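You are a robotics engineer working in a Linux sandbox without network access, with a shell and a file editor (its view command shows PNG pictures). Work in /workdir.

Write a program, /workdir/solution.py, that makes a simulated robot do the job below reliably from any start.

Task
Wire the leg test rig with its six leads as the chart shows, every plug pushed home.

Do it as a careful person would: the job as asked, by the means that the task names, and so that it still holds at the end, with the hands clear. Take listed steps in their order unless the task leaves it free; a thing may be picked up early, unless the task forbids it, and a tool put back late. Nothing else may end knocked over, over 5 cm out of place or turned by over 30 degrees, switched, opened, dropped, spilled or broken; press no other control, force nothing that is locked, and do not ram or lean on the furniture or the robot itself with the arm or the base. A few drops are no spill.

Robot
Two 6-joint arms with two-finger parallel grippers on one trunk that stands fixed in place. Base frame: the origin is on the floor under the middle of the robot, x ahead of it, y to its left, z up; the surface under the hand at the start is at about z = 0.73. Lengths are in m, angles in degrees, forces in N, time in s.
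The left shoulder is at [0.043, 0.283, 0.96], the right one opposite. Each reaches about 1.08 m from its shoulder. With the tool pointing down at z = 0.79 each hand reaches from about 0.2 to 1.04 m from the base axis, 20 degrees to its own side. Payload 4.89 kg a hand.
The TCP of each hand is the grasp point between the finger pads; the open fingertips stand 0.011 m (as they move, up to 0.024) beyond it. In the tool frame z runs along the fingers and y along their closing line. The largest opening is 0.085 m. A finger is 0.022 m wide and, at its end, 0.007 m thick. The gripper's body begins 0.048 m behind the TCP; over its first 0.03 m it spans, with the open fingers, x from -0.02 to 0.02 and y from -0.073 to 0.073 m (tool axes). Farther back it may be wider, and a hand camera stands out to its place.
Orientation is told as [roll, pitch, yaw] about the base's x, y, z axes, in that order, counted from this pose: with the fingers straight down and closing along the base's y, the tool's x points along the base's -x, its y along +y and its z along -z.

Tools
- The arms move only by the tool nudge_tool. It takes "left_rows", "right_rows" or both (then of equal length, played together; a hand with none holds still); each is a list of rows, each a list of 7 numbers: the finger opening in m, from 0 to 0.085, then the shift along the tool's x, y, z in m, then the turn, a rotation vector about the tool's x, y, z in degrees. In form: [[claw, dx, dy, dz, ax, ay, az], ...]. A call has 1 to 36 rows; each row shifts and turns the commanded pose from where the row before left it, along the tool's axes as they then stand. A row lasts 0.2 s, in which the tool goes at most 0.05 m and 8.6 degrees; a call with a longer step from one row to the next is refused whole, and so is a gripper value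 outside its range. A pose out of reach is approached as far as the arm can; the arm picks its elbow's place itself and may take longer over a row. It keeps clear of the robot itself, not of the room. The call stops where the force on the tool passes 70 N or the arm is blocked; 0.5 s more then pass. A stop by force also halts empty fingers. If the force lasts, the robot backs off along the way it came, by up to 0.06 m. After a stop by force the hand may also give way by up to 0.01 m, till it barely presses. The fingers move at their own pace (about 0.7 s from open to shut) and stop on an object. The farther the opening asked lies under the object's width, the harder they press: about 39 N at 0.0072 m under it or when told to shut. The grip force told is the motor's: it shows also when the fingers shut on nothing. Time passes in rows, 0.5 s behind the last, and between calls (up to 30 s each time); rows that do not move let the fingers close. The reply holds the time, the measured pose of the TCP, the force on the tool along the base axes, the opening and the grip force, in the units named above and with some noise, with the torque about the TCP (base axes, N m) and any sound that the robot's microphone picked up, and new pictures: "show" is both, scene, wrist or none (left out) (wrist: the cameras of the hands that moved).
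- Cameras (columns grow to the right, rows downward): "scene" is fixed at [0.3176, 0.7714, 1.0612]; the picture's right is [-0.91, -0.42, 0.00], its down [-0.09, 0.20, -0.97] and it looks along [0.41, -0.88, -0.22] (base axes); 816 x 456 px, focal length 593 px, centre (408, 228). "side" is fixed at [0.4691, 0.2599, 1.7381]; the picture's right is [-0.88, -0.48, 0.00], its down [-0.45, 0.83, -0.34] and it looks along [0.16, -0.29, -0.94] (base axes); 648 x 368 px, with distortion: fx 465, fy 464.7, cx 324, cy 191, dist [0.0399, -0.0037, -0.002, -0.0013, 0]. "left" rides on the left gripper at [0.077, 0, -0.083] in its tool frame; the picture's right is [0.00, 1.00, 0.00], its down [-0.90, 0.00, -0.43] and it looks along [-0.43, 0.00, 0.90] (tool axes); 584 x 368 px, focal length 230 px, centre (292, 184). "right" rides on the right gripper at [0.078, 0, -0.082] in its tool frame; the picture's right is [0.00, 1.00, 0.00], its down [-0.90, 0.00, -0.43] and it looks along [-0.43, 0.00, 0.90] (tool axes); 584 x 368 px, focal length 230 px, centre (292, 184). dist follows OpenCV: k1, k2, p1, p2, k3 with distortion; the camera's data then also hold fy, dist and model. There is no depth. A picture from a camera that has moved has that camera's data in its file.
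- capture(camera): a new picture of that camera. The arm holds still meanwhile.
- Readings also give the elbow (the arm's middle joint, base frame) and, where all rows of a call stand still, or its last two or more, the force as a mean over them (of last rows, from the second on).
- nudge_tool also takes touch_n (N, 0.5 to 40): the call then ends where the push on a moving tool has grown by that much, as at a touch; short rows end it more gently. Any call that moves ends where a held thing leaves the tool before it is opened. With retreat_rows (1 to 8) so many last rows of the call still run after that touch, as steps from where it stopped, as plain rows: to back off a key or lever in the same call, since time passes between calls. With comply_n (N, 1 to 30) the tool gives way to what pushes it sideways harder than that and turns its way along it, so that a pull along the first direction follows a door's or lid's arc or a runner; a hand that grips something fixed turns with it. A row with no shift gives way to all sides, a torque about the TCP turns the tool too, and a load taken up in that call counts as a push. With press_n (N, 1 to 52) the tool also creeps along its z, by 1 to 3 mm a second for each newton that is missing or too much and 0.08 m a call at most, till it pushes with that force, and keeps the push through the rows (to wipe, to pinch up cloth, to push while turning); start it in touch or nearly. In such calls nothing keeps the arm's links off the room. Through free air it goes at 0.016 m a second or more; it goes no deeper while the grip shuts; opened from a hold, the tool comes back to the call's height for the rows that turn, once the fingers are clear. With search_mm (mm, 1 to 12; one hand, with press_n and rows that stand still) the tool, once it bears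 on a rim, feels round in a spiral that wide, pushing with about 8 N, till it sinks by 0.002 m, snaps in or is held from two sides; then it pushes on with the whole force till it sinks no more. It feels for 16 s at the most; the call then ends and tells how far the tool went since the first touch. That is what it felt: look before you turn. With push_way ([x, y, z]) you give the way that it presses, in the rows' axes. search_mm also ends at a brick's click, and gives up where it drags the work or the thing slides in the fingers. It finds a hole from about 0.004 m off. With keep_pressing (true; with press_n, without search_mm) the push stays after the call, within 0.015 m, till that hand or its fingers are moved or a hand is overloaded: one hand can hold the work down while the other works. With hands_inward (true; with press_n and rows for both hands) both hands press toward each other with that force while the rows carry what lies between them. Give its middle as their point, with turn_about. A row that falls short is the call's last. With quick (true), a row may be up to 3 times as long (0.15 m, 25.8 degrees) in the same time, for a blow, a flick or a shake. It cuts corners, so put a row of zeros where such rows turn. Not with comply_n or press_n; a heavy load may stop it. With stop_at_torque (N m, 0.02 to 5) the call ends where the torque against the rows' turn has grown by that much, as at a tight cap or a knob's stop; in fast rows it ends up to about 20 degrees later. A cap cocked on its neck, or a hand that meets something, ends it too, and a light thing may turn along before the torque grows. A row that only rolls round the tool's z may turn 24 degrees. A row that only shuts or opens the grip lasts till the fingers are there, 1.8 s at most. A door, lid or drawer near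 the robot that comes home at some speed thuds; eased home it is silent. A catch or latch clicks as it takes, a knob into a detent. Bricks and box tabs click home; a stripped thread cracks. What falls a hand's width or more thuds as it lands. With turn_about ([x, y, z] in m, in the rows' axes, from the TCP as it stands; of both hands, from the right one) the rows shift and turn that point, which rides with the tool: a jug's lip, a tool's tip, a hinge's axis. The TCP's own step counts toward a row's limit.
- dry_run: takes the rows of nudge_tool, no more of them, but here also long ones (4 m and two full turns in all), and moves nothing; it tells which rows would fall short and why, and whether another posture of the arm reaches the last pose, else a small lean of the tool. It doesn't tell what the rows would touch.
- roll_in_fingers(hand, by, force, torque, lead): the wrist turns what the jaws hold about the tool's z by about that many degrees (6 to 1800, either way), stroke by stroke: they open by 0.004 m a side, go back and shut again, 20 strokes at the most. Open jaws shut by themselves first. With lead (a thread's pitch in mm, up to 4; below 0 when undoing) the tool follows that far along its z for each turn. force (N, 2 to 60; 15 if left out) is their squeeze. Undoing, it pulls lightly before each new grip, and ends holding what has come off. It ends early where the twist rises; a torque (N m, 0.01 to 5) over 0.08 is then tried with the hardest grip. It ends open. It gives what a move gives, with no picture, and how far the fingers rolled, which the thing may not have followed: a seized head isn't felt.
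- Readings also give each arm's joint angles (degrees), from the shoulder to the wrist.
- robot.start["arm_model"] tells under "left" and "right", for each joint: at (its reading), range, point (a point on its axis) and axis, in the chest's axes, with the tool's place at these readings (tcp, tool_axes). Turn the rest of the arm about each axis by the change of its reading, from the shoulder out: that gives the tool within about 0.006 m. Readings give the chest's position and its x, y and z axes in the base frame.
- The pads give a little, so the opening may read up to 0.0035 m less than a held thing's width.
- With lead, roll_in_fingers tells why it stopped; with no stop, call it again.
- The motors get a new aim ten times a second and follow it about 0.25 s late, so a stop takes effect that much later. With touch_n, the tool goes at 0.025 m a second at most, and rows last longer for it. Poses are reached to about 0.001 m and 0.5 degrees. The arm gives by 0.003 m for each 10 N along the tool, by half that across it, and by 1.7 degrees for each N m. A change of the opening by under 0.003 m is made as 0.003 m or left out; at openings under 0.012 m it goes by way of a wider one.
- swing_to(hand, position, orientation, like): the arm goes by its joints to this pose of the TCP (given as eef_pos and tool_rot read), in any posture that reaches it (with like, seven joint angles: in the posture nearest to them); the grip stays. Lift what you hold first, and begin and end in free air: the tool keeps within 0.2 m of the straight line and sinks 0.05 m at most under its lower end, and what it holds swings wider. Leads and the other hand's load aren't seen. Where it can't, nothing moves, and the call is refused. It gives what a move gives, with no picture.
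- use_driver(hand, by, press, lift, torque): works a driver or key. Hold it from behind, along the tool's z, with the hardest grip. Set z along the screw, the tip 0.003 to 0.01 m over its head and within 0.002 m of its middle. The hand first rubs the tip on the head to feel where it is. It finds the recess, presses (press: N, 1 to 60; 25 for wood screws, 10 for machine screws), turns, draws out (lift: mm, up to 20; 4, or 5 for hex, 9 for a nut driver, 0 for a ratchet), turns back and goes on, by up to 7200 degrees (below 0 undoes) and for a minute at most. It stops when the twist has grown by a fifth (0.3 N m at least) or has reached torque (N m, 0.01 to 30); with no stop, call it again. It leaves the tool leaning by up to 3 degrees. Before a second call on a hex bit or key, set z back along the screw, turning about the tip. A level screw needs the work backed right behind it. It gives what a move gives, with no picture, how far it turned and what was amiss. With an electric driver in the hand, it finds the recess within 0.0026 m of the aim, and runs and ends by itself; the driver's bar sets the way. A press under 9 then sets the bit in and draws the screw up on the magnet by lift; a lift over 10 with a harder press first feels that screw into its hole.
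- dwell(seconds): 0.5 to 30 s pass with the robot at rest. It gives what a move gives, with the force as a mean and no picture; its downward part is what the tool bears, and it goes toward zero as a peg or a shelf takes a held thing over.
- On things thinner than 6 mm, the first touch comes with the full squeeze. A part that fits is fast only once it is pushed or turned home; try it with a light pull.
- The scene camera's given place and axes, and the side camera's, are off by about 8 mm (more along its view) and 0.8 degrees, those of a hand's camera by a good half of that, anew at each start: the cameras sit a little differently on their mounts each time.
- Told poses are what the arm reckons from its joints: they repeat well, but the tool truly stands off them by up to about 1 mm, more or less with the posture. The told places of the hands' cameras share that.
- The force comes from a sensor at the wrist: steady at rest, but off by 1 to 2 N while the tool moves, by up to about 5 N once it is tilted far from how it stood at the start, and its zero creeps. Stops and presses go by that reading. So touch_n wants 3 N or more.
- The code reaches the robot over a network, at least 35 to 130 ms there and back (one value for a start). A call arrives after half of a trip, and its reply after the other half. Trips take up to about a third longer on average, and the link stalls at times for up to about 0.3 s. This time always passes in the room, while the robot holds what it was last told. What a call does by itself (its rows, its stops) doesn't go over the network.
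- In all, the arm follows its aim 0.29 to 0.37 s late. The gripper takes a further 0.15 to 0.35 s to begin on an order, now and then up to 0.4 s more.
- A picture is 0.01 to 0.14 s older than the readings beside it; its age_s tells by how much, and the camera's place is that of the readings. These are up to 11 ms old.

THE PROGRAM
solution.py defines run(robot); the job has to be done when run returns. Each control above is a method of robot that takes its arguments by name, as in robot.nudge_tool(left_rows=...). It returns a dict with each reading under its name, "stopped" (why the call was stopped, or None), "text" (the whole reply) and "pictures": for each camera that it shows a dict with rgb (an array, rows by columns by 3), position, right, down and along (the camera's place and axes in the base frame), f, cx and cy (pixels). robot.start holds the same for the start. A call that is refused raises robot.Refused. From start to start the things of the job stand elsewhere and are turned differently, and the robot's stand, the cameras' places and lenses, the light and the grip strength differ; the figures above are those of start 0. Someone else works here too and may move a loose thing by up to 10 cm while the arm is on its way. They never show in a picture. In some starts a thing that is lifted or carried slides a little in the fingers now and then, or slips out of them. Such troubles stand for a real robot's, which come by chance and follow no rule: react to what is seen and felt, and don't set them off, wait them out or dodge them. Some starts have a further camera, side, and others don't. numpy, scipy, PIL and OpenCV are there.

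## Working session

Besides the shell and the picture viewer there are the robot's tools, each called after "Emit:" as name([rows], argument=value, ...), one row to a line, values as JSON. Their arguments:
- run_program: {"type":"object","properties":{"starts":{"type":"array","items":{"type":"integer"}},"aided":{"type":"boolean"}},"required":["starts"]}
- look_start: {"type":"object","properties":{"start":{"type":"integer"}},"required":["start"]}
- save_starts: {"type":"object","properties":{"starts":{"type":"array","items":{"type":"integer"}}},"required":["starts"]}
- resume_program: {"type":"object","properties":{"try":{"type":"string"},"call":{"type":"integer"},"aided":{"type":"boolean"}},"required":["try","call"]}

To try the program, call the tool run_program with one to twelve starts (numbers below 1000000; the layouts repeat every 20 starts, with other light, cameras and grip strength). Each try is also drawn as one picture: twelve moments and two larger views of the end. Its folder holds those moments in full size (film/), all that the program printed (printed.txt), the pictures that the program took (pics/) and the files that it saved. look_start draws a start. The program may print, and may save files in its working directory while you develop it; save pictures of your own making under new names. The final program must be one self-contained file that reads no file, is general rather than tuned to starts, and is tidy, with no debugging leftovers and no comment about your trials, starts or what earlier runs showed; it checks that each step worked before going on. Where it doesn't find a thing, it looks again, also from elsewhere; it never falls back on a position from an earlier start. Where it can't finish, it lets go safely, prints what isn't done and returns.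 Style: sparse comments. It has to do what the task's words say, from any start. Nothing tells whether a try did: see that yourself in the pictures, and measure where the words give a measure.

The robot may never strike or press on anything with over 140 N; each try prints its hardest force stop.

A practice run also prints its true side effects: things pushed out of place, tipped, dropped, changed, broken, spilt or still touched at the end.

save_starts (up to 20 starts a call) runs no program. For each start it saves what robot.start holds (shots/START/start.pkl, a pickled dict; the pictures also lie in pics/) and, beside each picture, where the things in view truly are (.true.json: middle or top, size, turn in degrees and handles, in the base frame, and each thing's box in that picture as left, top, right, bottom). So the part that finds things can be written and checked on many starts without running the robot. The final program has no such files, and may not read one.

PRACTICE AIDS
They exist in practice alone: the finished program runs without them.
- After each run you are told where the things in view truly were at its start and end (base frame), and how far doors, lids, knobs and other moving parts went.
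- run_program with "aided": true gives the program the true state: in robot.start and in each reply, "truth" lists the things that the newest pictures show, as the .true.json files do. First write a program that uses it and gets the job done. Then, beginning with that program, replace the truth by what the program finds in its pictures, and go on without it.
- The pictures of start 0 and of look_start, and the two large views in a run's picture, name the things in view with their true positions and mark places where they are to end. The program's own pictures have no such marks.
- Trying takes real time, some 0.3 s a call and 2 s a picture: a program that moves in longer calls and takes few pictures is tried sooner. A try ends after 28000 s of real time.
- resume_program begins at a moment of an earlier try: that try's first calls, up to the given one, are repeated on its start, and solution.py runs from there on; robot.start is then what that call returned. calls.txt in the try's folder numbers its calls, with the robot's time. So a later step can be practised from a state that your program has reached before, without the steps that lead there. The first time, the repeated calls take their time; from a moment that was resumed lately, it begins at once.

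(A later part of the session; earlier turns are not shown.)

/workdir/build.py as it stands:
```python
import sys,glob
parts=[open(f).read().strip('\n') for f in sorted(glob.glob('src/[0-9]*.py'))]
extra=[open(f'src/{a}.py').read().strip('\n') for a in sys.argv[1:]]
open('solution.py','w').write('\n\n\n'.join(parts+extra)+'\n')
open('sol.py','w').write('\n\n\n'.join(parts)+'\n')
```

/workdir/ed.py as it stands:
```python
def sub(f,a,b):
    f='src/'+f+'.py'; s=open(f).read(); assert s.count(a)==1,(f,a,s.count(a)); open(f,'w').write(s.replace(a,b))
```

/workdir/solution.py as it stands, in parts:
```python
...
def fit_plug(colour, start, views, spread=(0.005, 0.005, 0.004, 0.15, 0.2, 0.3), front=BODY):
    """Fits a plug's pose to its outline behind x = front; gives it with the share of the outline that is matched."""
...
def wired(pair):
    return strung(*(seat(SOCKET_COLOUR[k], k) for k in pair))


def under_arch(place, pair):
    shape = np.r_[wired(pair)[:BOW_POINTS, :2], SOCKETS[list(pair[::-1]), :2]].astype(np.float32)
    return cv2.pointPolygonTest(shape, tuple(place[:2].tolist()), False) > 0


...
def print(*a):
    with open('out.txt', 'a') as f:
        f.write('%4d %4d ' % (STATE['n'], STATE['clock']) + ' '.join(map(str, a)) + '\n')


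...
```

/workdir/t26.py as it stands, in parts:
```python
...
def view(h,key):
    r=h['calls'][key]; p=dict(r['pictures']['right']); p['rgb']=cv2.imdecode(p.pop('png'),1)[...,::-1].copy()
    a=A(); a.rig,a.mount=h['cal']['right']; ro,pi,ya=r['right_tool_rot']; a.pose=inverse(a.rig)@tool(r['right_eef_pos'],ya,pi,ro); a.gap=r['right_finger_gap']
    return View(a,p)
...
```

```bash
cd /workdir && cat src/70_hand.py src/80_run.py
```

```text
HOVER, CARRY = 0.115, 0.063


def drawn_back(hand, z):
    """The tool's pose, moved along its own axis to a height."""
    return shifted(hand, hand[:3, 2] * (z - hand[2, 3]) / hand[2, 2])


def flattened(pose):
    """A plug that lies nearly flat on the table lies quite flat."""
    if abs(pose[2, 0]) < 0.07 and pose[2, 3] < 0.0087:
        return frame((*pose[:2, 3], THICK / 2), heading(pose))
    return pose


def descend(arm, hand):
    """Brings the open fingers down round something; tells whether they got there."""
    hand = hand @ frame((0, -arm.offset, 0))
    arm.move(drawn_back(hand, HOVER), drawn_back(hand, hand[2, 3] + 0.03))
    arm.move(hand, touch_n=5)
    return norm(arm.pose[:3, 3] - hand[:3, 3]) < 0.003


def shut(arm, openings):
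    """Shuts the fingers step by step; gives up if they wedge the hand upward on a thing that lies askew."""
    level = arm.pose[2, 3]
    for opening in (*openings, 0):
        arm.claw = opening
        if arm.move()['stopped'] or arm.pose[2, 3] > level + 0.002:
            return False
    return True


def let_go(arm, opening):
    arm.claw = opening
    arm.move()
    arm.move(drawn_back(arm.aimed, max(HOVER, arm.aimed[2, 3])))


def tow(arm, start, end):
    """Grips a cable and draws it over the table."""
    arm.claw = CABLE_OPENING
    if descend(arm, start) and shut(arm, ()) and arm.gap > 0.0008:
        arm.move(shifted(start, (0, 0, TOW_HEIGHT)), end, touch_n=5)
    let_go(arm, CABLE_OPENING)


class Grip:
    """One plug in one hand, from taking it to letting it go."""

    def __init__(self, arm, plug, grip):
        self.arm, self.plug, self.colour, self.grip = arm, plug, plug.colour, grip
        self.opening = WIDE[plug.colour] + GRIPS[grip, 2]
        self.held = self.seen = None
        self.seen_rolls = []

    @property
    def square(self):
        return -0.0013 < self.arm.gap - WIDE[self.colour] < 0.0018

    @property
    def roll(self):
        """How far the plug is rolled between the fingers: their gap tells the amount, the pictures the way."""
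        excess = self.arm.gap - WIDE[self.colour]
        if self.colour != YELLOW or excess < 0.00025:
            return 0
        return np.copysign(excess / 0.00019, sum(self.seen_rolls))

    @property
    def holding(self):
        # A bus plug may also be held on its side or across its edges.
        return self.square or self.colour == YELLOW and THICK - 0.0013 < self.arm.gap < np.hypot(WIDE[YELLOW], THICK)

    @property
    def pose(self):
        return self.arm.pose @ self.held

    def move(self, *poses, **options):
        return self.arm.move(*(pose @ inverse(self.held) for pose in poses), **options)

    def take(self):
        """Looks whether the plug is still there and shuts the fingers on it."""
        arm, pose = self.arm, self.plug.pose
        arm.claw = self.opening
        view = arm.look(drawn_back(grip_poses(pose)[self.grip], HOVER))
        if self.plug.socket is None:
            pose, match = fit_plug(self.colour, flattened(pose), [view], (0.003, 0.003, 0.0003, 0.01, 0.01, 0.1))
            if match < 0.25 or norm(pose[:3, 3] - self.plug.place) > 0.006:
                return False
            pose = flattened(pose)
        else:
            pose = frame((pose[0, 3], *SOCKETS[self.plug.socket, 1:]))
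        if descend(arm, grip_poses(pose)[self.grip]) and shut(arm, WIDE[self.colour] + np.array([0.002, -0.002])):
            view = arm.look()
            if self.holding:
                self.find_in_hand(view, pose)
                return True
        let_go(arm, self.opening)
        return False

    def find_in_hand(self, view, pose):
        # The fingers have centred the plug and set it square; its place along them is open.
        local = inverse(view.hand) @ pose
        self.held = frame((local[0, 3], self.arm.offset, local[2, 3]),
                          pitch=np.degrees(np.arctan2(-local[2, 0], local[0, 0])))
        pose, match = fit_plug(self.colour, view.hand @ self.held, [view], (0.002, 0.001, 0.0001, 0.002, 0.002, 0.002))
        self.held = self.held @ frame(((inverse(view.hand @ self.held) @ pose)[0, 3], 0, 0))
        self.seen = self.sight(view, self.held)[0]

    def sight(self, view, guess):
        pose, match = fit_plug(self.colour, view.hand @ guess, [view], (0.0015, 0.001, 0.0015, 0.003, 0.06, 0.003))
        local = inverse(view.hand) @ pose
        rolled = fit_plug(self.colour, pose, [view], (0.002, 0.001, 0.001, 0.2, 0.01, 0.01))[0]
        self.seen_rolls.append((inverse(pose) @ rolled)[2, 1])
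        if match > 0.45:
            self.arm.offsets.append(local[1, 3])
            self.held[1, 3] = self.arm.offset
        return local, match

    def has_slid(self, view):
        now, match = self.sight(view, self.seen)
        points = plug_parts(self.colour)[0]
        before, after = (view.project(apply(view.hand @ held, points)) for held in (self.seen, now))
        return match < 0.3 or abs(after - before)[:, 1].max() > 3.5

    def has_hooked(self, view):
        """Whether a cable of another colour lies across the front of the plug."""
        over = lattice(np.linspace(0.008, BODY / 2 + PIN[self.colour], 12), (-0.003, 0, 0.003), (0.004, 0.007))
        uv = view.project(apply(view.hand @ self.held, over)[None])
        shares = [(sample(view.colours[c], uv) > 0.6).mean() for c in range(4) if c != self.colour]
        return max(shares) > 0.08

    def slide_back(self, by):
        here = self.arm.aimed @ self.held
        if by > 0:
            self.move(shifted(here, frame(yaw=heading(here))[:3, :3] @ (-by, 0, 0.001)), touch_n=6)

    def carry(self, goal):
        """Lifts the plug over all else to a pose; stops if its cable pulls or the plug is lost."""
        here = self.arm.aimed @ self.held
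        if here[0, 3] > -0.03 and here[2, 3] > 0.03:
            self.move(shifted(here, (-0.036 - here[0, 3], 0, 0)), step=0.003, touch_n=25)
        start = self.arm.aimed
        lifted = drawn_back(start, start[2, 3] + max(CARRY - (start @ self.held)[2, 3], 0)) @ self.held
        clear = shifted(lifted, (min(0, -0.04 - lifted[0, 3]), 0, 0))
        reply = self.move(lifted, clear, shifted(goal, (0, 0, CARRY - goal[2, 3])), goal, touch_n=6.5)
        return not reply['stopped'] and self.holding

    def put_down(self, goal):
        """Lays the plug flat on the table, or on what lies there, and lets go; tells whether it got to the goal."""
        if not self.square:
            goal, self.opening = shifted(goal, (0, 0, 0.01)) @ frame(roll=next(self.arm.leans)), self.arm.gap + 0.008
        arrived = self.holding and self.carry(shifted(goal, (0, 0, 0.02)))
        if self.holding:
            here = self.arm.aimed
            lowest = 0.0015 + abs(here[2, :3]) @ (0.011, self.opening / 2 + 0.0075, finger_reach(THICK))
            self.arm.move(shifted(here, (0, 0, lowest - here[2, 3])), touch_n=4)
        let_go(self.arm, self.opening)
        return arrived

    def socket_shift(self, view, k):
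        """How far the socket, seen between the fingers, lies to the side of where it is expected."""
        pin = lattice((0, BODY / 2 + PIN[self.colour]), (-0.006, 0.006), (-0.004, 0.004))
        parts = [apply(view.hand, p) for p in gripper_parts(view.gap)[:2]] + [apply(view.hand @ self.held, pin)]
        score = socket_match(view, k, 0.003, view.cover(parts))
        shift, match = (np.zeros(3), 0) if score is None else peak(score)
        return shift[1] if match > 0.7 else 0

    def insert(self, k):
        """Takes the plug to a socket and feels its pin in; gives the pose at which it would be home."""
        home, pin = seat(self.colour, k).pose, PIN[self.colour]
        eye = apply(inverse(self.held), (0.077, 0, -0.083))
        if not self.carry(shifted(home, (-pin - 0.002 - 0.01 * (0.027 - eye[0]) / eye[2], 0, 0))):
            return None
        view = self.arm.look()
        if not self.square or self.has_slid(view) or self.has_hooked(view):
            return None
        side = self.socket_shift(view, k)
        for dy, dz, way in ((0, 0, 1), (0.0012, 0, 1), (-0.0012, 0, 1), (0, 0, -1), (0, 0.002, 1), (0, -0.002, 1)):
            aim = shifted(home, (0, side + dy, dz)) @ frame(roll=-way * self.roll)
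            ready = shifted(aim, (-pin - 0.004, 0, 0))
            self.move(ready)
            reply = self.move(shifted(aim, (-0.003, 0, 0)), step=0.0015, touch_n=10)
            if not self.square:
                return None
            if not reply['stopped'] or aim[0, 3] - self.pose[0, 3] < max(pin - 0.0035, 0.0075):
                return aim
            self.move(ready)
        return None

    def push_home(self, home):
        """Pushes ever harder until the plug clicks or is all the way in, and lets go; tells whether it clicked."""
        arm, clicks = self.arm, self.arm.clicks
        for beyond in (0.0035, 0.006, 0.0085):
            reply = self.move(shifted(home, (beyond, 0, 0)), step=0.0012, rest=1, touch_n=32)
            all_in = beyond > 0.005 and self.pose[0, 3] > home[0, 3]
            if arm.clicks > clicks or all_in or reply['stopped'] or arm.force[0] < -30:
                break
        arm.move(shifted(arm.pose, (0.001, 0, 0)))
        let_go(arm, self.opening)
        return arm.clicks > clicks
PARKED = {'left': tool((-0.2, 0.12, 0.22)), 'right': tool((-0.2, -0.76, 0.22))}
MOST_MOVES = 70


class Wiring:
    """Looks, makes the one move that is due, and looks again."""

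    def __init__(self, arms):
        self.arms = arms
        self.plugs, self.failures, self.pushes = [], [], Counter()

    def is_home(self, plug):
        # A push without a click is repeated; a small gap that stays after further pushes is the picture's error.
        pushes = self.pushes[plug.socket]
        return pushes >= 1 and -BODY / 2 - plug.place[0] < np.interp(pushes, (1, 3), (0.0007, 0.0022))

    def open_pairs(self):
        home = [p for p in self.plugs if p.socket is not None and self.is_home(p)]
        joined = {(p.socket, p.mate.socket) for p in home if p.mate in home}
        return [pair for pair in CHART if pair not in joined]

    def misplaced(self):
        """The plugs in sockets that keep a lead from joining one pair of the chart."""
        seated = {p.socket: p for p in self.plugs if p.socket is not None and p.mate}
        return [p for k, p in seated.items()
                if p.mate.socket not in (None, PARTNER[k]) or seated.get(PARTNER[k], p.mate) is not p.mate]

    def arm_for(self, plug):
        arm, idle = self.arms[::-1] if plug.colour == YELLOW else self.arms
        move({idle: [PARKED[idle.side]], arm: [tool((-0.1, MIDDLE[arm.side], 0.17))]})
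        return arm

    def mend(self, planner, plug, pull):
        """Takes a plug in its socket anew, to push it home or to pull it out."""
        hold = Grip(self.arm_for(plug), plug, planner.grip(plug)[0])
        if not hold.take():
            self.failures.append(plug.place)
            self.pushes[plug.socket] += 0.5
        elif pull:
            hold.put_down(planner.free_place(plug))
        else:
            here = hold.arm.aimed @ hold.held
            hold.push_home(shifted(here, (-BODY / 2 - here[0, 3], 0, 0)))
            self.pushes[plug.socket] += 1

    def fetch(self, planner, plug, k):
        """Takes a loose plug to its socket or out of the way; tows it where the fingers have no room."""
        arm, (grip, cost) = self.arm_for(plug), planner.grip(plug)
        cost += 2 * BLOCKED * (k is not None and planner.threaded(plug, k))
        if cost > BLOCKED:
            effort, start, end = planner.tow(plug)
            if effort < cost + BLOCKED:
                tow(arm, start, end)
                self.failures.append(start[:3, 3])
                return
        hold = Grip(arm, plug, grip)
        if hold.take():
            hold.slide_back(planner.overhang(plug))
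            home = hold.insert(k) if k is not None and hold.square else None
            if home is not None:
                self.pushes[k] = int(hold.push_home(home))
                plug.pose = home
                return
            if hold.put_down(planner.free_place(plug)) and k is None:
                return
        self.failures.append(plug.place)

    def work(self):
        for count in range(MOST_MOVES + 1):
            self.plugs, covers, sure = survey(self.arms, self.plugs)
            if count == MOST_MOVES or not self.open_pairs():
                return
            planner = Planner(self.plugs, covers, self.failures)
            short = [p for p in self.plugs if p.socket is not None and not self.is_home(p)]
            if sure and self.misplaced():
                self.mend(planner, self.misplaced()[-1], pull=True)
            elif short:
                self.mend(planner, short[0], pull=self.pushes[short[0].socket] >= 3)
            else:
                plug, k = planner.next_move()
                if plug is None:
                    return
                self.fetch(planner, plug, k)


def run(robot):
    arms = Arm(robot, 'left'), Arm(robot, 'right')
    wiring = Wiring(arms)
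    try:
        if not (locate_rig(arms) and calibrate(arms)):
            print('Not done: the rig and its sockets were not found; no lead is wired.')
            return
        wiring.work()
        move({arm: [PARKED[arm.side]] for arm in arms})
    except robot.Refused as refusal:
        print(f'A move was refused: {refusal}')
        for arm in arms:
            arm.aim = arm.measured
            let_go(arm, max(arm.claw, 0.03))
    for a, b in wiring.open_pairs():
        print(f'Not done: the {COLOURS[SOCKET_COLOUR[a]]} lead from {SOCKET_NAMES[a]} to {SOCKET_NAMES[b]}.')
```

```bash
cd /workdir && python3 - <<'E'
from ed import sub
sub('70_hand', """        pose, match = fit_plug(self.colour, view.hand @ self.held, [view], (0.002, 0.001, 0.0001, 0.002, 0.002, 0.002))
""", """        pose = fit_plug(self.colour, view.hand @ self.held, [view], (0.002, 0.001, 0.0001, 0.002, 0.002, 0.002))[0]
""")
sub('60_plan', """        cost += sum(0.7 if arch[0] < k < arch[1] else 2 for plug, k in ends for arch in arches if under_arch(plug.place, arch))
""", """        cost += sum(0.7 if arch[0] < k < arch[1] else 2
                    for plug, k in ends for arch in arches if under_arch(plug.place, arch))
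""")
sub('60_plan', '''"""How each grip on a plug is hindered by the rig, a stray plug, a lying lead or a pair of sockets once wired."""''',
 '''"""How each grip on a plug is hindered by the rig, a stray plug, a lying lead or a wired pair."""''')
sub('60_plan', '''"""A measure of how badly a plug would lie: near other leads or their arches, taut, kinked or across its mate."""''',
 '''"""Rates how badly a plug would lie: near other leads or their arches, taut, kinked or across its mate."""''')
E
python3 build.py && awk 'length>120{print FILENAME": "FNR": "length}' solution.py; python3 -m pyflakes solution.py 2>&1 | head; grep -n "#" solution.py; grep -n "print\|open(" solution.py; python3 -c "import solution; print('ok')"; wc solution.py; cat t19.py | head -60
```

```text
python3.13: No module named pyflakes
407:# Places of the tool, from the middle of a hand's half of the rig: x, y, z, yaw, pitch.
442:# A plug's frame lies in the middle of its body, with x toward the pin.
753:# Places of the tool, from the middle of a hand's half of the rig: x, y, z, pitch.
792:# Ways to grip a plug: the tool's pitch, its shift along the plug, the fingers' play,
793:# their height over the plug's underside, and how much less each is liked.
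1129:        # A bus plug may also be held on its side or across its edges.
1160:        # The fingers have centred the plug and set it square; its place along them is open.
1274:        # A push without a click is repeated; a small gap that stays after further pushes is the picture's error.
1352:            print('Not done: the rig and its sockets were not found; no lead is wired.')
1357:        print(f'A move was refused: {refusal}')
1362:        print(f'Not done: the {COLOURS[SOCKET_COLOUR[a]]} lead from {SOCKET_NAMES[a]} to {SOCKET_NAMES[b]}.')
ok
 1362  8055 64013 solution.py
# fuzz: erase colours / parts of pictures, plan on the result
from sc import *
import sol, random, traceback, time
sol.print=lambda *a: None
random.seed(1)
for run,idx in (('012_start41',0),('012_start54',5),('013_start67',9),('012_start45',-1)):
    L=load(run); d=scenes(run)[idx]
    for mode in ('none','erase','blot','noise'):
        vs=views_at(L,d)
        for v in vs:
            if mode=='erase':
                for c in (RED,YELLOW): v.colours[c]=0; v.chroma[c]=0
            elif mode=='blot':
                m=v.cover([lattice((-0.15,0),(-0.45,-0.15),(0,0.05))])>0; v.colours[:,m]=0; v.chroma[:,m]=0
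            elif mode=='noise':
                n=cv2.GaussianBlur(np.random.randn(*v.rgb.shape).astype(np.float32),(0,0),1.2)*60
                v.colours,v.chroma=colour_strengths(np.clip(v.rgb+n,0,255),v.free)
        t=time.time()
        try:
            plugs,sure=read_scene(vs,[]); P=Planner(plugs,find_covers(plugs,vs),[]); p,k=P.next_move()
            w=Wiring([]); w.plugs=plugs; w.open_pairs(); w.misplaced()
            for q in plugs[::3]+P.strays:
                P.grip(q); P.free_place(q); P.tow(q); P.overhang(q); P.threaded(q,7)
            print(run,mode,len(plugs),sure,len(P.strays),p and (p.colour,k),round(time.time()-t,1))
        except Exception: print(run,mode); traceback.print_exc()
P=Planner([],set(),[]); print(P.next_move())
```

```bash
cd /workdir && timeout 550 python3 t19.py; cp solution.py keep/solution_v9_clean.py
```

```text
012_start41 none 12 True 0 (3, 10) 9.5
012_start41 erase 4 False 0 (1, 1) 4.1
012_start41 blot 7 False 3 (0, 0) 5.3
012_start41 noise 12 True 0 (3, 10) 9.5
012_start54 none 12 True 0 (1, 4) 8.7
012_start54 erase 4 False 0 (1, 4) 4.2
012_start54 blot 7 False 3 (3, 10) 4.0
012_start54 noise 10 False 2 (1, 4) 7.7
013_start67 none 12 True 0 (1, 4) 8.9
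013_start67 erase 4 False 0 (1, 4) 3.7
013_start67 blot 6 False 2 (3, 8) 4.1
013_start67 noise 12 True 0 (1, 4) 10.0
012_start45 none 12 True 0 None 7.6
012_start45 erase 4 False 0 None 4.0
012_start45 blot 6 False 2 None 3.2
012_start45 noise 12 True 0 None 7.3
(None, None)
```

Emit:
run_program(starts=[106,107,108,109,110,111,112,113,134,179])

```text
start 106: the program ran to its end; ended at 813 s after 323 calls; force stops 0; side effects: none; picture: runs/021_start106/film.png
truly, at the start (base frame, m): power lead middle [0.485, 0.31, 0.733]; power plug middle [0.593, 0.323, 0.736], turned -112.0 degrees; power plug middle [0.555, 0.226, 0.736], turned -112.0 degrees; sensor lead middle [0.433, 0.056, 0.733]; sensor plug middle [0.531, 0.098, 0.736], turned -92.0 degrees; sensor plug middle [0.529, 0.009, 0.737], turned -91.0 degrees; sensor lead middle [0.572, 0.021, 0.733]; sensor plug middle [0.651, 0.088, 0.736], turned -69.0 degrees; sensor plug middle [0.684, 0.004, 0.736], turned -69.0 degrees; bus lead middle [0.602, -0.089, 0.733]; bus plug middle [0.677, -0.05, 0.736], turned -82.0 degrees; bus plug middle [0.685, -0.106, 0.736], turned -82.0 degrees; bus lead middle [0.479, -0.249, 0.733]; bus plug middle [0.554, -0.21, 0.736], turned -82.0 degrees; bus plug middle [0.562, -0.265, 0.736], turned -82.0 degrees; bus lead middle [0.519, -0.383, 0.733]
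truly, at the end (base frame, m): power lead middle [0.613, 0.197, 0.758]; power plug middle [0.696, 0.3, 0.772], turned -90.0 degrees; power plug middle [0.696, 0.095, 0.772], turned -90.0 degrees; sensor lead middle [0.611, 0.141, 0.76]; sensor plug middle [0.698, 0.23, 0.772], turned -90.0 degrees; sensor plug middle [0.698, 0.045, 0.772], turned -90.0 degrees; sensor lead middle [0.611, 0.091, 0.754]; sensor plug middle [0.698, 0.165, 0.772], turned -89.0 degrees; sensor plug middle [0.698, -0.005, 0.772], turned -91.0 degrees; bus lead middle [0.618, -0.09, 0.764]; bus plug middle [0.698, -0.055, 0.772], turned -90.0 degrees; bus plug middle [0.698, -0.125, 0.772], turned -90.0 degrees; bus lead middle [0.618, -0.207, 0.765]; bus plug middle [0.698, -0.175, 0.772], turned -90.0 degrees; bus plug middle [0.698, -0.24, 0.772], turned -90.0 degrees; bus lead middle [0.619, -0.327, 0.764]

start 107: the program ran to its end; ended at 685 s after 266 calls; force stops 0; side effects: none; picture: runs/021_start107/film.png
truly, at the start (base frame, m): power lead middle [0.454, 0.175, 0.733]; power plug middle [0.558, 0.206, 0.736], turned -102.0 degrees; power plug middle [0.538, 0.105, 0.736], turned -102.0 degrees; sensor lead middle [0.451, -0.027, 0.734]; sensor plug middle [0.531, 0.047, 0.736], turned -72.0 degrees; sensor plug middle [0.555, -0.042, 0.737], turned -71.0 degrees; sensor lead middle [0.544, -0.07, 0.733]; sensor plug middle [0.62, 0.005, 0.736], turned -70.0 degrees; sensor plug middle [0.65, -0.08, 0.736], turned -72.0 degrees; bus lead middle [0.554, -0.121, 0.736]; bus plug middle [0.637, -0.152, 0.737], turned -128.0 degrees; bus plug middle [0.593, -0.195, 0.736], turned -130.0 degrees; bus lead middle [0.599, -0.296, 0.733]; bus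 plug middle [0.67, -0.258, 0.736], turned -73.0 degrees; bus plug middle [0.686, -0.311, 0.736], turned -73.0 degrees; bus lead middle [0.501, -0.391, 0.733]
truly, at the end (base frame, m): power lead middle [0.613, 0.147, 0.758]; power plug middle [0.696, 0.25, 0.772], turned -90.0 degrees; power plug middle [0.696, 0.045, 0.772], turned -90.0 degrees; sensor lead middle [0.61, 0.088, 0.759]; sensor plug middle [0.697, 0.18, 0.772], turned -90.0 degrees; sensor plug middle [0.698, -0.005, 0.772], turned -90.0 degrees; sensor lead middle [0.61, 0.03, 0.754]; sensor plug middle [0.698, 0.115, 0.772], turned -90.0 degrees; sensor plug middle [0.699, -0.055, 0.772], turned -90.0 degrees; bus lead middle [0.618, -0.14, 0.765]; bus plug middle [0.698, -0.105, 0.772], turned -90.0 degrees; bus plug middle [0.698, -0.175, 0.772], turned -90.0 degrees; bus lead middle [0.62, -0.247, 0.764]; bus plug middle [0.698, -0.225, 0.772], turned -90.0 degrees; bus plug middle [0.698, -0.29, 0.772], turned -90.0 degrees; bus lead middle [0.619, -0.377, 0.764]

start 108: the program ran to its end; ended at 708 s after 290 calls; force stops 0; side effects: none; picture: runs/021_start108/film.png
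truly, at the start (base frame, m): power lead middle [0.552, 0.303, 0.733]; power plug middle [0.626, 0.383, 0.736], turned -71.0 degrees; power plug middle [0.66, 0.285, 0.736], turned -71.0 degrees; sensor lead middle [0.543, 0.068, 0.733]; sensor plug middle [0.639, 0.115, 0.736], turned -89.0 degrees; sensor plug middle [0.641, 0.025, 0.736], turned -89.0 degrees; sensor lead middle [0.486, 0.045, 0.734]; sensor plug middle [0.587, 0.079, 0.737], turned -96.0 degrees; sensor plug middle [0.577, -0.011, 0.736], turned -97.0 degrees; bus lead middle [0.571, -0.074, 0.733]; bus plug middle [0.655, -0.086, 0.736], turned -117.0 degrees; bus plug middle [0.629, -0.136, 0.736], turned -117.0 degrees; bus lead middle [0.507, -0.186, 0.733]; bus plug middle [0.592, -0.193, 0.736], turned -113.0 degrees; bus plug middle [0.569, -0.244, 0.736], turned -113.0 degrees; bus lead middle [0.536, -0.303, 0.733]
truly, at the end (base frame, m): power lead middle [0.613, 0.197, 0.76]; power plug middle [0.696, 0.3, 0.772], turned -90.0 degrees; power plug middle [0.696, 0.095, 0.772], turned -90.0 degrees; sensor lead middle [0.612, 0.138, 0.756]; sensor plug middle [0.698, 0.23, 0.772], turned -90.0 degrees; sensor plug middle [0.698, 0.045, 0.772], turned -90.0 degrees; sensor lead middle [0.609, 0.08, 0.756]; sensor plug middle [0.698, 0.165, 0.772], turned -90.0 degrees; sensor plug middle [0.698, -0.005, 0.772], turned -90.0 degrees; bus lead middle [0.618, -0.09, 0.765]; bus plug middle [0.698, -0.055, 0.772], turned -90.0 degrees; bus plug middle [0.698, -0.125, 0.772], turned -90.0 degrees; bus lead middle [0.618, -0.207, 0.764]; bus plug middle [0.698, -0.175, 0.772], turned -90.0 degrees; bus plug middle [0.698, -0.24, 0.772], turned -90.0 degrees; bus lead middle [0.619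, -0.327, 0.764]

start 109: the program ran to its end; ended at 743 s after 303 calls; force stops 0; side effects: none; picture: runs/021_start109/film.png
truly, at the start (base frame, m): power lead middle [0.574, 0.295, 0.733]; power plug middle [0.673, 0.339, 0.736], turned -95.0 degrees; power plug middle [0.664, 0.235, 0.736], turned -95.0 degrees; sensor lead middle [0.493, 0.14, 0.734]; sensor plug middle [0.582, 0.203, 0.736], turned -78.0 degrees; sensor plug middle [0.596, 0.112, 0.737], turned -80.0 degrees; sensor lead middle [0.576, 0.093, 0.733]; sensor plug middle [0.67, 0.145, 0.736], turned -86.0 degrees; sensor plug middle [0.676, 0.055, 0.736], turned -86.0 degrees; bus lead middle [0.594, 0.002, 0.733]; bus plug middle [0.679, 0.014, 0.736], turned -101.0 degrees; bus plug middle [0.668, -0.041, 0.736], turned -100.0 degrees; bus lead middle [0.521, -0.103, 0.733]; bus plug middle [0.604, -0.084, 0.736], turned -96.0 degrees; bus plug middle [0.598, -0.14, 0.736], turned -96.0 degrees; bus lead middle [0.582, -0.183, 0.733]
truly, at the end (base frame, m): power lead middle [0.664, 0.297, 0.756]; power plug middle [0.746, 0.4, 0.772], turned -90.0 degrees; power plug middle [0.746, 0.195, 0.772], turned -90.0 degrees; sensor lead middle [0.661, 0.238, 0.759]; sensor plug middle [0.748, 0.33, 0.772], turned -90.0 degrees; sensor plug middle [0.748, 0.145, 0.772], turned -90.0 degrees; sensor lead middle [0.659, 0.18, 0.756]; sensor plug middle [0.748, 0.265, 0.772], turned -90.0 degrees; sensor plug middle [0.748, 0.095, 0.772], turned -90.0 degrees; bus lead middle [0.668, 0.01, 0.764]; bus plug middle [0.748, 0.045, 0.772], turned -90.0 degrees; bus plug middle [0.748, -0.025, 0.772], turned -90.0 degrees; bus lead middle [0.668, -0.107, 0.764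]; bus plug middle [0.748, -0.075, 0.772], turned -90.0 degrees; bus plug middle [0.748, -0.14, 0.772], turned -90.0 degrees; bus lead middle [0.668, -0.227, 0.765]

start 110: the program ran to its end; ended at 756 s after 297 calls; force stops 0; side effects: none; picture: runs/021_start110/film.png
truly, at the start (base frame, m): power lead middle [0.663, 0.359, 0.733]; power plug middle [0.771, 0.352, 0.736], turned -122.0 degrees; power plug middle [0.717, 0.264, 0.736], turned -122.0 degrees; sensor lead middle [0.573, 0.153, 0.734]; sensor plug middle [0.676, 0.182, 0.736], turned -99.0 degrees; sensor plug middle [0.662, 0.093, 0.737], turned -99.0 degrees; sensor lead middle [0.65, 0.097, 0.733]; sensor plug middle [0.755, 0.117, 0.736], turned -105.0 degrees; sensor plug middle [0.732, 0.03, 0.736], turned -105.0 degrees; bus lead middle [0.69, -0.083, 0.733]; bus plug middle [0.775, -0.08, 0.736], turned -107.0 degrees; bus plug middle [0.759, -0.134, 0.736], turned -107.0 degrees; bus lead middle [0.57, -0.226, 0.733]; bus plug middle [0.637, -0.173, 0.736], turned -71.0 degrees; bus plug middle [0.655, -0.226, 0.736], turned -71.0 degrees; bus lead middle [0.621, -0.319, 0.733]
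truly, at the end (base frame, m): power lead middle [0.713, 0.197, 0.759]; power plug middle [0.796, 0.3, 0.772], turned -90.0 degrees; power plug middle [0.796, 0.095, 0.772], turned -90.0 degrees; sensor lead middle [0.712, 0.138, 0.756]; sensor plug middle [0.798, 0.23, 0.772], turned -90.0 degrees; sensor plug middle [0.798, 0.045, 0.772], turned -90.0 degrees; sensor lead middle [0.71, 0.086, 0.752]; sensor plug middle [0.798, 0.165, 0.772], turned -90.0 degrees; sensor plug middle [0.798, -0.005, 0.772], turned -91.0 degrees; bus lead middle [0.718, -0.09, 0.765]; bus plug middle [0.798, -0.055, 0.772], turned -90.0 degrees; bus plug middle [0.798, -0.125, 0.772], turned -90.0 degrees; bus lead middle [0.718, -0.207, 0.764]; bus plug middle [0.798, -0.175, 0.772], turned -90.0 degrees; bus plug middle [0.798, -0.24, 0.772], turned -90.0 degrees; bus lead middle [0.719, -0.327, 0.764]

start 111: the program ran to its end; ended at 651 s after 267 calls; force stops 0; side effects: none; picture: runs/021_start111/film.png
truly, at the start (base frame, m): power lead middle [0.515, 0.329, 0.733]; power plug middle [0.615, 0.373, 0.736], turned -95.0 degrees; power plug middle [0.607, 0.269, 0.736], turned -95.0 degrees; sensor lead middle [0.507, 0.131, 0.734]; sensor plug middle [0.6, 0.185, 0.736], turned -85.0 degrees; sensor plug middle [0.608, 0.095, 0.737], turned -85.0 degrees; sensor lead middle [0.58, 0.098, 0.733]; sensor plug middle [0.678, 0.139, 0.736], turned -92.0 degrees; sensor plug middle [0.675, 0.049, 0.736], turned -92.0 degrees; bus lead middle [0.493, -0.102, 0.733]; bus plug middle [0.573, -0.073, 0.736], turned -89.0 degrees; bus plug middle [0.574, -0.129, 0.736], turned -89.0 degrees; bus lead middle [0.6, -0.189, 0.733]; bus plug middle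 [0.677, -0.151, 0.736], turned -83.0 degrees; bus plug middle [0.684, -0.207, 0.736], turned -83.0 degrees; bus lead middle [0.508, -0.292, 0.733]
truly, at the end (base frame, m): power lead middle [0.613, 0.197, 0.759]; power plug middle [0.696, 0.3, 0.772], turned -90.0 degrees; power plug middle [0.696, 0.095, 0.772], turned -90.0 degrees; sensor lead middle [0.612, 0.138, 0.756]; sensor plug middle [0.698, 0.23, 0.772], turned -90.0 degrees; sensor plug middle [0.698, 0.045, 0.772], turned -90.0 degrees; sensor lead middle [0.611, 0.081, 0.751]; sensor plug middle [0.698, 0.165, 0.772], turned -90.0 degrees; sensor plug middle [0.699, -0.005, 0.772], turned -90.0 degrees; bus lead middle [0.618, -0.09, 0.764]; bus plug middle [0.698, -0.055, 0.772], turned -90.0 degrees; bus plug middle [0.698, -0.125, 0.772], turned -90.0 degrees; bus lead middle [0.618, -0.207, 0.765]; bus plug middle [0.698, -0.175, 0.772], turned -90.0 degrees; bus plug middle [0.698, -0.24, 0.772], turned -90.0 degrees; bus lead middle [0.619, -0.327, 0.764]

start 112: the program ran to its end; ended at 689 s after 284 calls; force stops 0; side effects: none; picture: runs/021_start112/film.png
truly, at the start (base frame, m): power lead middle [0.466, 0.315, 0.733]; power plug middle [0.566, 0.358, 0.736], turned -95.0 degrees; power plug middle [0.557, 0.254, 0.736], turned -95.0 degrees; sensor lead middle [0.577, 0.178, 0.733]; sensor plug middle [0.68, 0.208, 0.736], turned -99.0 degrees; sensor plug middle [0.666, 0.119, 0.736], turned -99.0 degrees; sensor lead middle [0.495, -0.019, 0.733]; sensor plug middle [0.572, 0.055, 0.736], turned -71.0 degrees; sensor plug middle [0.601, -0.03, 0.737], turned -71.0 degrees; bus lead middle [0.598, -0.046, 0.733]; bus plug middle [0.673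, -0.005, 0.736], turned -80.0 degrees; bus plug middle [0.682, -0.06, 0.736], turned -80.0 degrees; bus lead middle [0.559, -0.229, 0.733]; bus plug middle [0.628, -0.178, 0.736], turned -72.0 degrees; bus plug middle [0.645, -0.232, 0.736], turned -72.0 degrees; bus lead middle [0.53, -0.4, 0.733]
truly, at the end (base frame, m): power lead middle [0.613, 0.197, 0.759]; power plug middle [0.696, 0.3, 0.772], turned -90.0 degrees; power plug middle [0.696, 0.095, 0.772], turned -90.0 degrees; sensor lead middle [0.612, 0.138, 0.756]; sensor plug middle [0.698, 0.23, 0.772], turned -90.0 degrees; sensor plug middle [0.698, 0.045, 0.772], turned -90.0 degrees; sensor lead middle [0.609, 0.081, 0.759]; sensor plug middle [0.698, 0.165, 0.772], turned -90.0 degrees; sensor plug middle [0.698, -0.005, 0.772], turned -90.0 degrees; bus lead middle [0.618, -0.089, 0.764]; bus plug middle [0.698, -0.054, 0.772], turned -90.0 degrees; bus plug middle [0.698, -0.125, 0.772], turned -90.0 degrees; bus lead middle [0.618, -0.207, 0.764]; bus plug middle [0.698, -0.175, 0.772], turned -90.0 degrees; bus plug middle [0.698, -0.24, 0.772], turned -90.0 degrees; bus lead middle [0.619, -0.327, 0.764]

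start 113: the program ran to its end; ended at 659 s after 266 calls; force stops 0; side effects: none; picture: runs/021_start113/film.png
truly, at the start (base frame, m): power lead middle [0.547, 0.356, 0.733]; power plug middle [0.655, 0.361, 0.736], turned -116.0 degrees; power plug middle [0.61, 0.268, 0.736], turned -116.0 degrees; sensor lead middle [0.561, 0.02, 0.733]; sensor plug middle [0.638, 0.094, 0.736], turned -71.0 degrees; sensor plug middle [0.667, 0.009, 0.736], turned -71.0 degrees; sensor lead middle [0.506, -0.016, 0.734]; sensor plug middle [0.595, 0.044, 0.737], turned -80.0 degrees; sensor plug middle [0.609, -0.045, 0.736], turned -81.0 degrees; bus lead middle [0.491, -0.151, 0.733]; bus plug middle [0.554, -0.094, 0.736], turned -67.0 degrees; bus plug middle [0.576, -0.146, 0.736], turned -67.0 degrees; bus lead middle [0.574, -0.181, 0.733]; bus plug middle [0.659, -0.153, 0.736], turned -104.0 degrees; bus plug middle [0.646, -0.207, 0.736], turned -104.0 degrees; bus lead middle [0.567, -0.358, 0.733]
truly, at the end (base frame, m): power lead middle [0.613, 0.197, 0.759]; power plug middle [0.696, 0.3, 0.772], turned -90.0 degrees; power plug middle [0.696, 0.095, 0.772], turned -90.0 degrees; sensor lead middle [0.612, 0.138, 0.755]; sensor plug middle [0.698, 0.23, 0.772], turned -90.0 degrees; sensor plug middle [0.698, 0.045, 0.772], turned -90.0 degrees; sensor lead middle [0.609, 0.08, 0.756]; sensor plug middle [0.698, 0.165, 0.772], turned -90.0 degrees; sensor plug middle [0.698, -0.005, 0.772], turned -90.0 degrees; bus lead middle [0.618, -0.09, 0.765]; bus plug middle [0.698, -0.055, 0.772], turned -90.0 degrees; bus plug middle [0.698, -0.125, 0.772], turned -90.0 degrees; bus lead middle [0.622, -0.225, 0.766]; bus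 plug middle [0.698, -0.175, 0.773], turned -90.0 degrees; bus plug middle [0.698, -0.24, 0.772], turned -90.0 degrees; bus lead middle [0.618, -0.327, 0.765]

start 134: the program ran to its end; ended at 786 s after 310 calls; force stops 0; side effects: none; picture: runs/021_start134/film.png
truly, at the start (base frame, m): power lead middle [0.548, 0.247, 0.733]; power plug middle [0.645, 0.296, 0.736], turned -91.0 degrees; power plug middle [0.643, 0.192, 0.736], turned -91.0 degrees; sensor lead middle [0.465, 0.058, 0.733]; sensor plug middle [0.571, 0.072, 0.736], turned -107.0 degrees; sensor plug middle [0.544, -0.014, 0.736], turned -107.0 degrees; sensor lead middle [0.553, 0.001, 0.735]; sensor plug middle [0.651, 0.038, 0.736], turned -92.0 degrees; sensor plug middle [0.648, -0.052, 0.736], turned -92.0 degrees; bus lead middle [0.464, -0.083, 0.733]; bus plug middle [0.547, -0.059, 0.736], turned -93.0 degrees; bus plug middle [0.543, -0.114, 0.737], turned -91.0 degrees; bus lead middle [0.602, -0.122, 0.733]; bus plug middle [0.687, -0.123, 0.736], turned -110.0 degrees; bus plug middle [0.668, -0.176, 0.736], turned -110.0 degrees; bus lead middle [0.529, -0.377, 0.733]
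truly, at the end (base frame, m): power lead middle [0.613, 0.147, 0.758]; power plug middle [0.696, 0.25, 0.772], turned -90.0 degrees; power plug middle [0.696, 0.045, 0.772], turned -90.0 degrees; sensor lead middle [0.611, 0.088, 0.759]; sensor plug middle [0.698, 0.18, 0.772], turned -90.0 degrees; sensor plug middle [0.698, -0.005, 0.772], turned -90.0 degrees; sensor lead middle [0.609, 0.034, 0.756]; sensor plug middle [0.698, 0.115, 0.772], turned -90.0 degrees; sensor plug middle [0.698, -0.055, 0.772], turned -90.0 degrees; bus lead middle [0.618, -0.14, 0.765]; bus plug middle [0.698, -0.105, 0.772], turned -90.0 degrees; bus plug middle [0.698, -0.175, 0.772], turned -90.0 degrees; bus lead middle [0.618, -0.257, 0.764]; bus plug middle [0.698, -0.225, 0.772], turned -90.0 degrees; bus plug middle [0.698, -0.29, 0.772], turned -90.0 degrees; bus lead middle [0.619, -0.377, 0.764]

start 179: the program ran to its end; ended at 832 s after 335 calls; force stops 0; side effects: none; picture: runs/021_start179/film.png
truly, at the start (base frame, m): power lead middle [0.726, 0.338, 0.733]; power plug middle [0.824, 0.385, 0.736], turned -92.0 degrees; power plug middle [0.82, 0.282, 0.736], turned -92.0 degrees; sensor lead middle [0.637, 0.102, 0.733]; sensor plug middle [0.739, 0.137, 0.736], turned -96.0 degrees; sensor plug middle [0.729, 0.047, 0.736], turned -96.0 degrees; sensor lead middle [0.737, 0.083, 0.735]; sensor plug middle [0.834, 0.138, 0.736], turned -92.0 degrees; sensor plug middle [0.831, 0.048, 0.736], turned -92.0 degrees; bus lead middle [0.651, -0.039, 0.733]; bus plug middle [0.736, -0.049, 0.736], turned -116.0 degrees; bus plug middle [0.711, -0.1, 0.737], turned -116.0 degrees; bus lead middle [0.707, -0.112, 0.733]; bus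 plug middle [0.79, -0.131, 0.736], turned -122.0 degrees; bus plug middle [0.76, -0.179, 0.736], turned -122.0 degrees; bus lead middle [0.648, -0.282, 0.733]
truly, at the end (base frame, m): power lead middle [0.763, 0.247, 0.758]; power plug middle [0.846, 0.35, 0.772], turned -90.0 degrees; power plug middle [0.846, 0.145, 0.772], turned -90.0 degrees; sensor lead middle [0.761, 0.188, 0.759]; sensor plug middle [0.848, 0.28, 0.772], turned -90.0 degrees; sensor plug middle [0.848, 0.095, 0.772], turned -90.0 degrees; sensor lead middle [0.76, 0.123, 0.756]; sensor plug middle [0.848, 0.215, 0.772], turned -90.0 degrees; sensor plug middle [0.848, 0.045, 0.772], turned -90.0 degrees; bus lead middle [0.768, -0.039, 0.765]; bus plug middle [0.848, -0.005, 0.772], turned -90.0 degrees; bus plug middle [0.847, -0.075, 0.773], turned -90.0 degrees; bus lead middle [0.768, -0.157, 0.765]; bus plug middle [0.848, -0.125, 0.772], turned -90.0 degrees; bus plug middle [0.848, -0.19, 0.772], turned -90.0 degrees; bus lead middle [0.769, -0.277, 0.764]
```

```bash
cd /workdir && for d in runs/021_*; do echo "$d: printed=[$(cat $d/printed.txt | head -5)] snaps=$(grep -c -i snap $d/calls.txt)"; done; ls runs/021_start113; head -20 runs/021_start113/calls.txt; ls runs/021_start113/film; ls runs/021_start113/pics | tail -5
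```

```text
runs/021_start106: printed=[] snaps=0
runs/021_start107: printed=[] snaps=0
runs/021_start108: printed=[] snaps=0
runs/021_start109: printed=[] snaps=0
runs/021_start110: printed=[] snaps=0
runs/021_start111: printed=[] snaps=0
runs/021_start112: printed=[] snaps=0
runs/021_start113: printed=[] snaps=0
runs/021_start134: printed=[] snaps=0
runs/021_start179: printed=[] snaps=0
calls.txt
film
film.png
pics
printed.txt
solution.py
1 2.1 s nudge_tool
2 4.8 s nudge_tool
3 6.6 s nudge_tool
4 8.8 s nudge_tool
5 12.1 s nudge_tool
6 14.5 s nudge_tool
7 16.9 s nudge_tool
8 18.8 s nudge_tool
9 26.3 s nudge_tool
10 28.5 s nudge_tool
11 30.7 s nudge_tool
12 32.9 s nudge_tool
13 35.2 s nudge_tool
14 44.7 s nudge_tool
15 46.5 s nudge_tool
16 47.9 s nudge_tool
17 49.8 s nudge_tool
18 51.2 s nudge_tool
19 52.7 s nudge_tool
20 54.1 s nudge_tool
00_0s.png
01_26s.png
02_55s.png
03_87s.png
04_125s.png
05_160s.png
06_202s.png
07_275s.png
08_344s.png
09_432s.png
10_537s.png
11_659s.png
307_right.png
308_left.json
308_left.png
308_right.json
308_right.png
```

View /workdir/runs/021_start113/film.png

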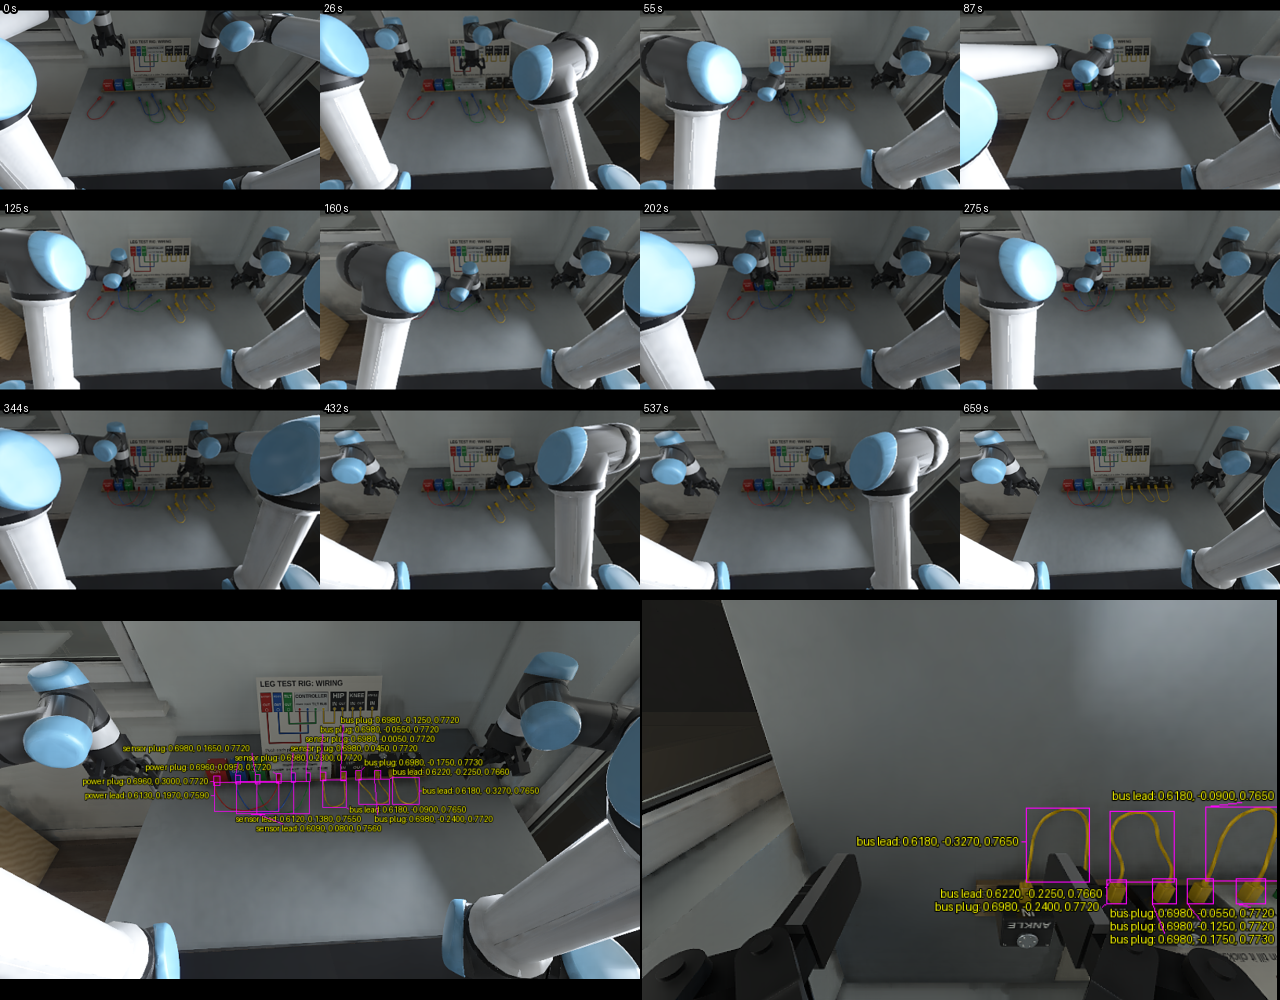

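```bash
cd /workdir && cat > t30.py <<'E'
import sys,glob,json,re,numpy as np,cv2
from PIL import Image
pre=sys.argv[1]
tiles=[]
for d in sorted(glob.glob(f'runs/{pre}_*')):
    fs=sorted(glob.glob(d+'/pics/*_right.png'),key=lambda f:int(re.findall(r'(\d+)_right',f)[0]))
    im=np.array(Image.open(fs[-3]).convert('RGB'))[::-1,::-1]
    im=np.clip(im.astype(float)*(120/np.percentile(im,70)),0,255).astype(np.uint8)
    tiles.append((d,im))
out=[]
for d,im in tiles:
    c=cv2.resize(im[90:250,130:450],None,fx=2,fy=2,interpolation=cv2.INTER_CUBIC)
    cv2.putText(c,d[-8:],(5,310),0,0.6,(255,255,255),2)
    out.append(c)
if len(out)%2: out.append(out[0]*0)
Image.fromarray(np.vstack([np.hstack(out[i:i+2]) for i in range(0,len(out),2)])).save('v/a.png')
E
python3 t30.py 021
```

```text
(no output)
```

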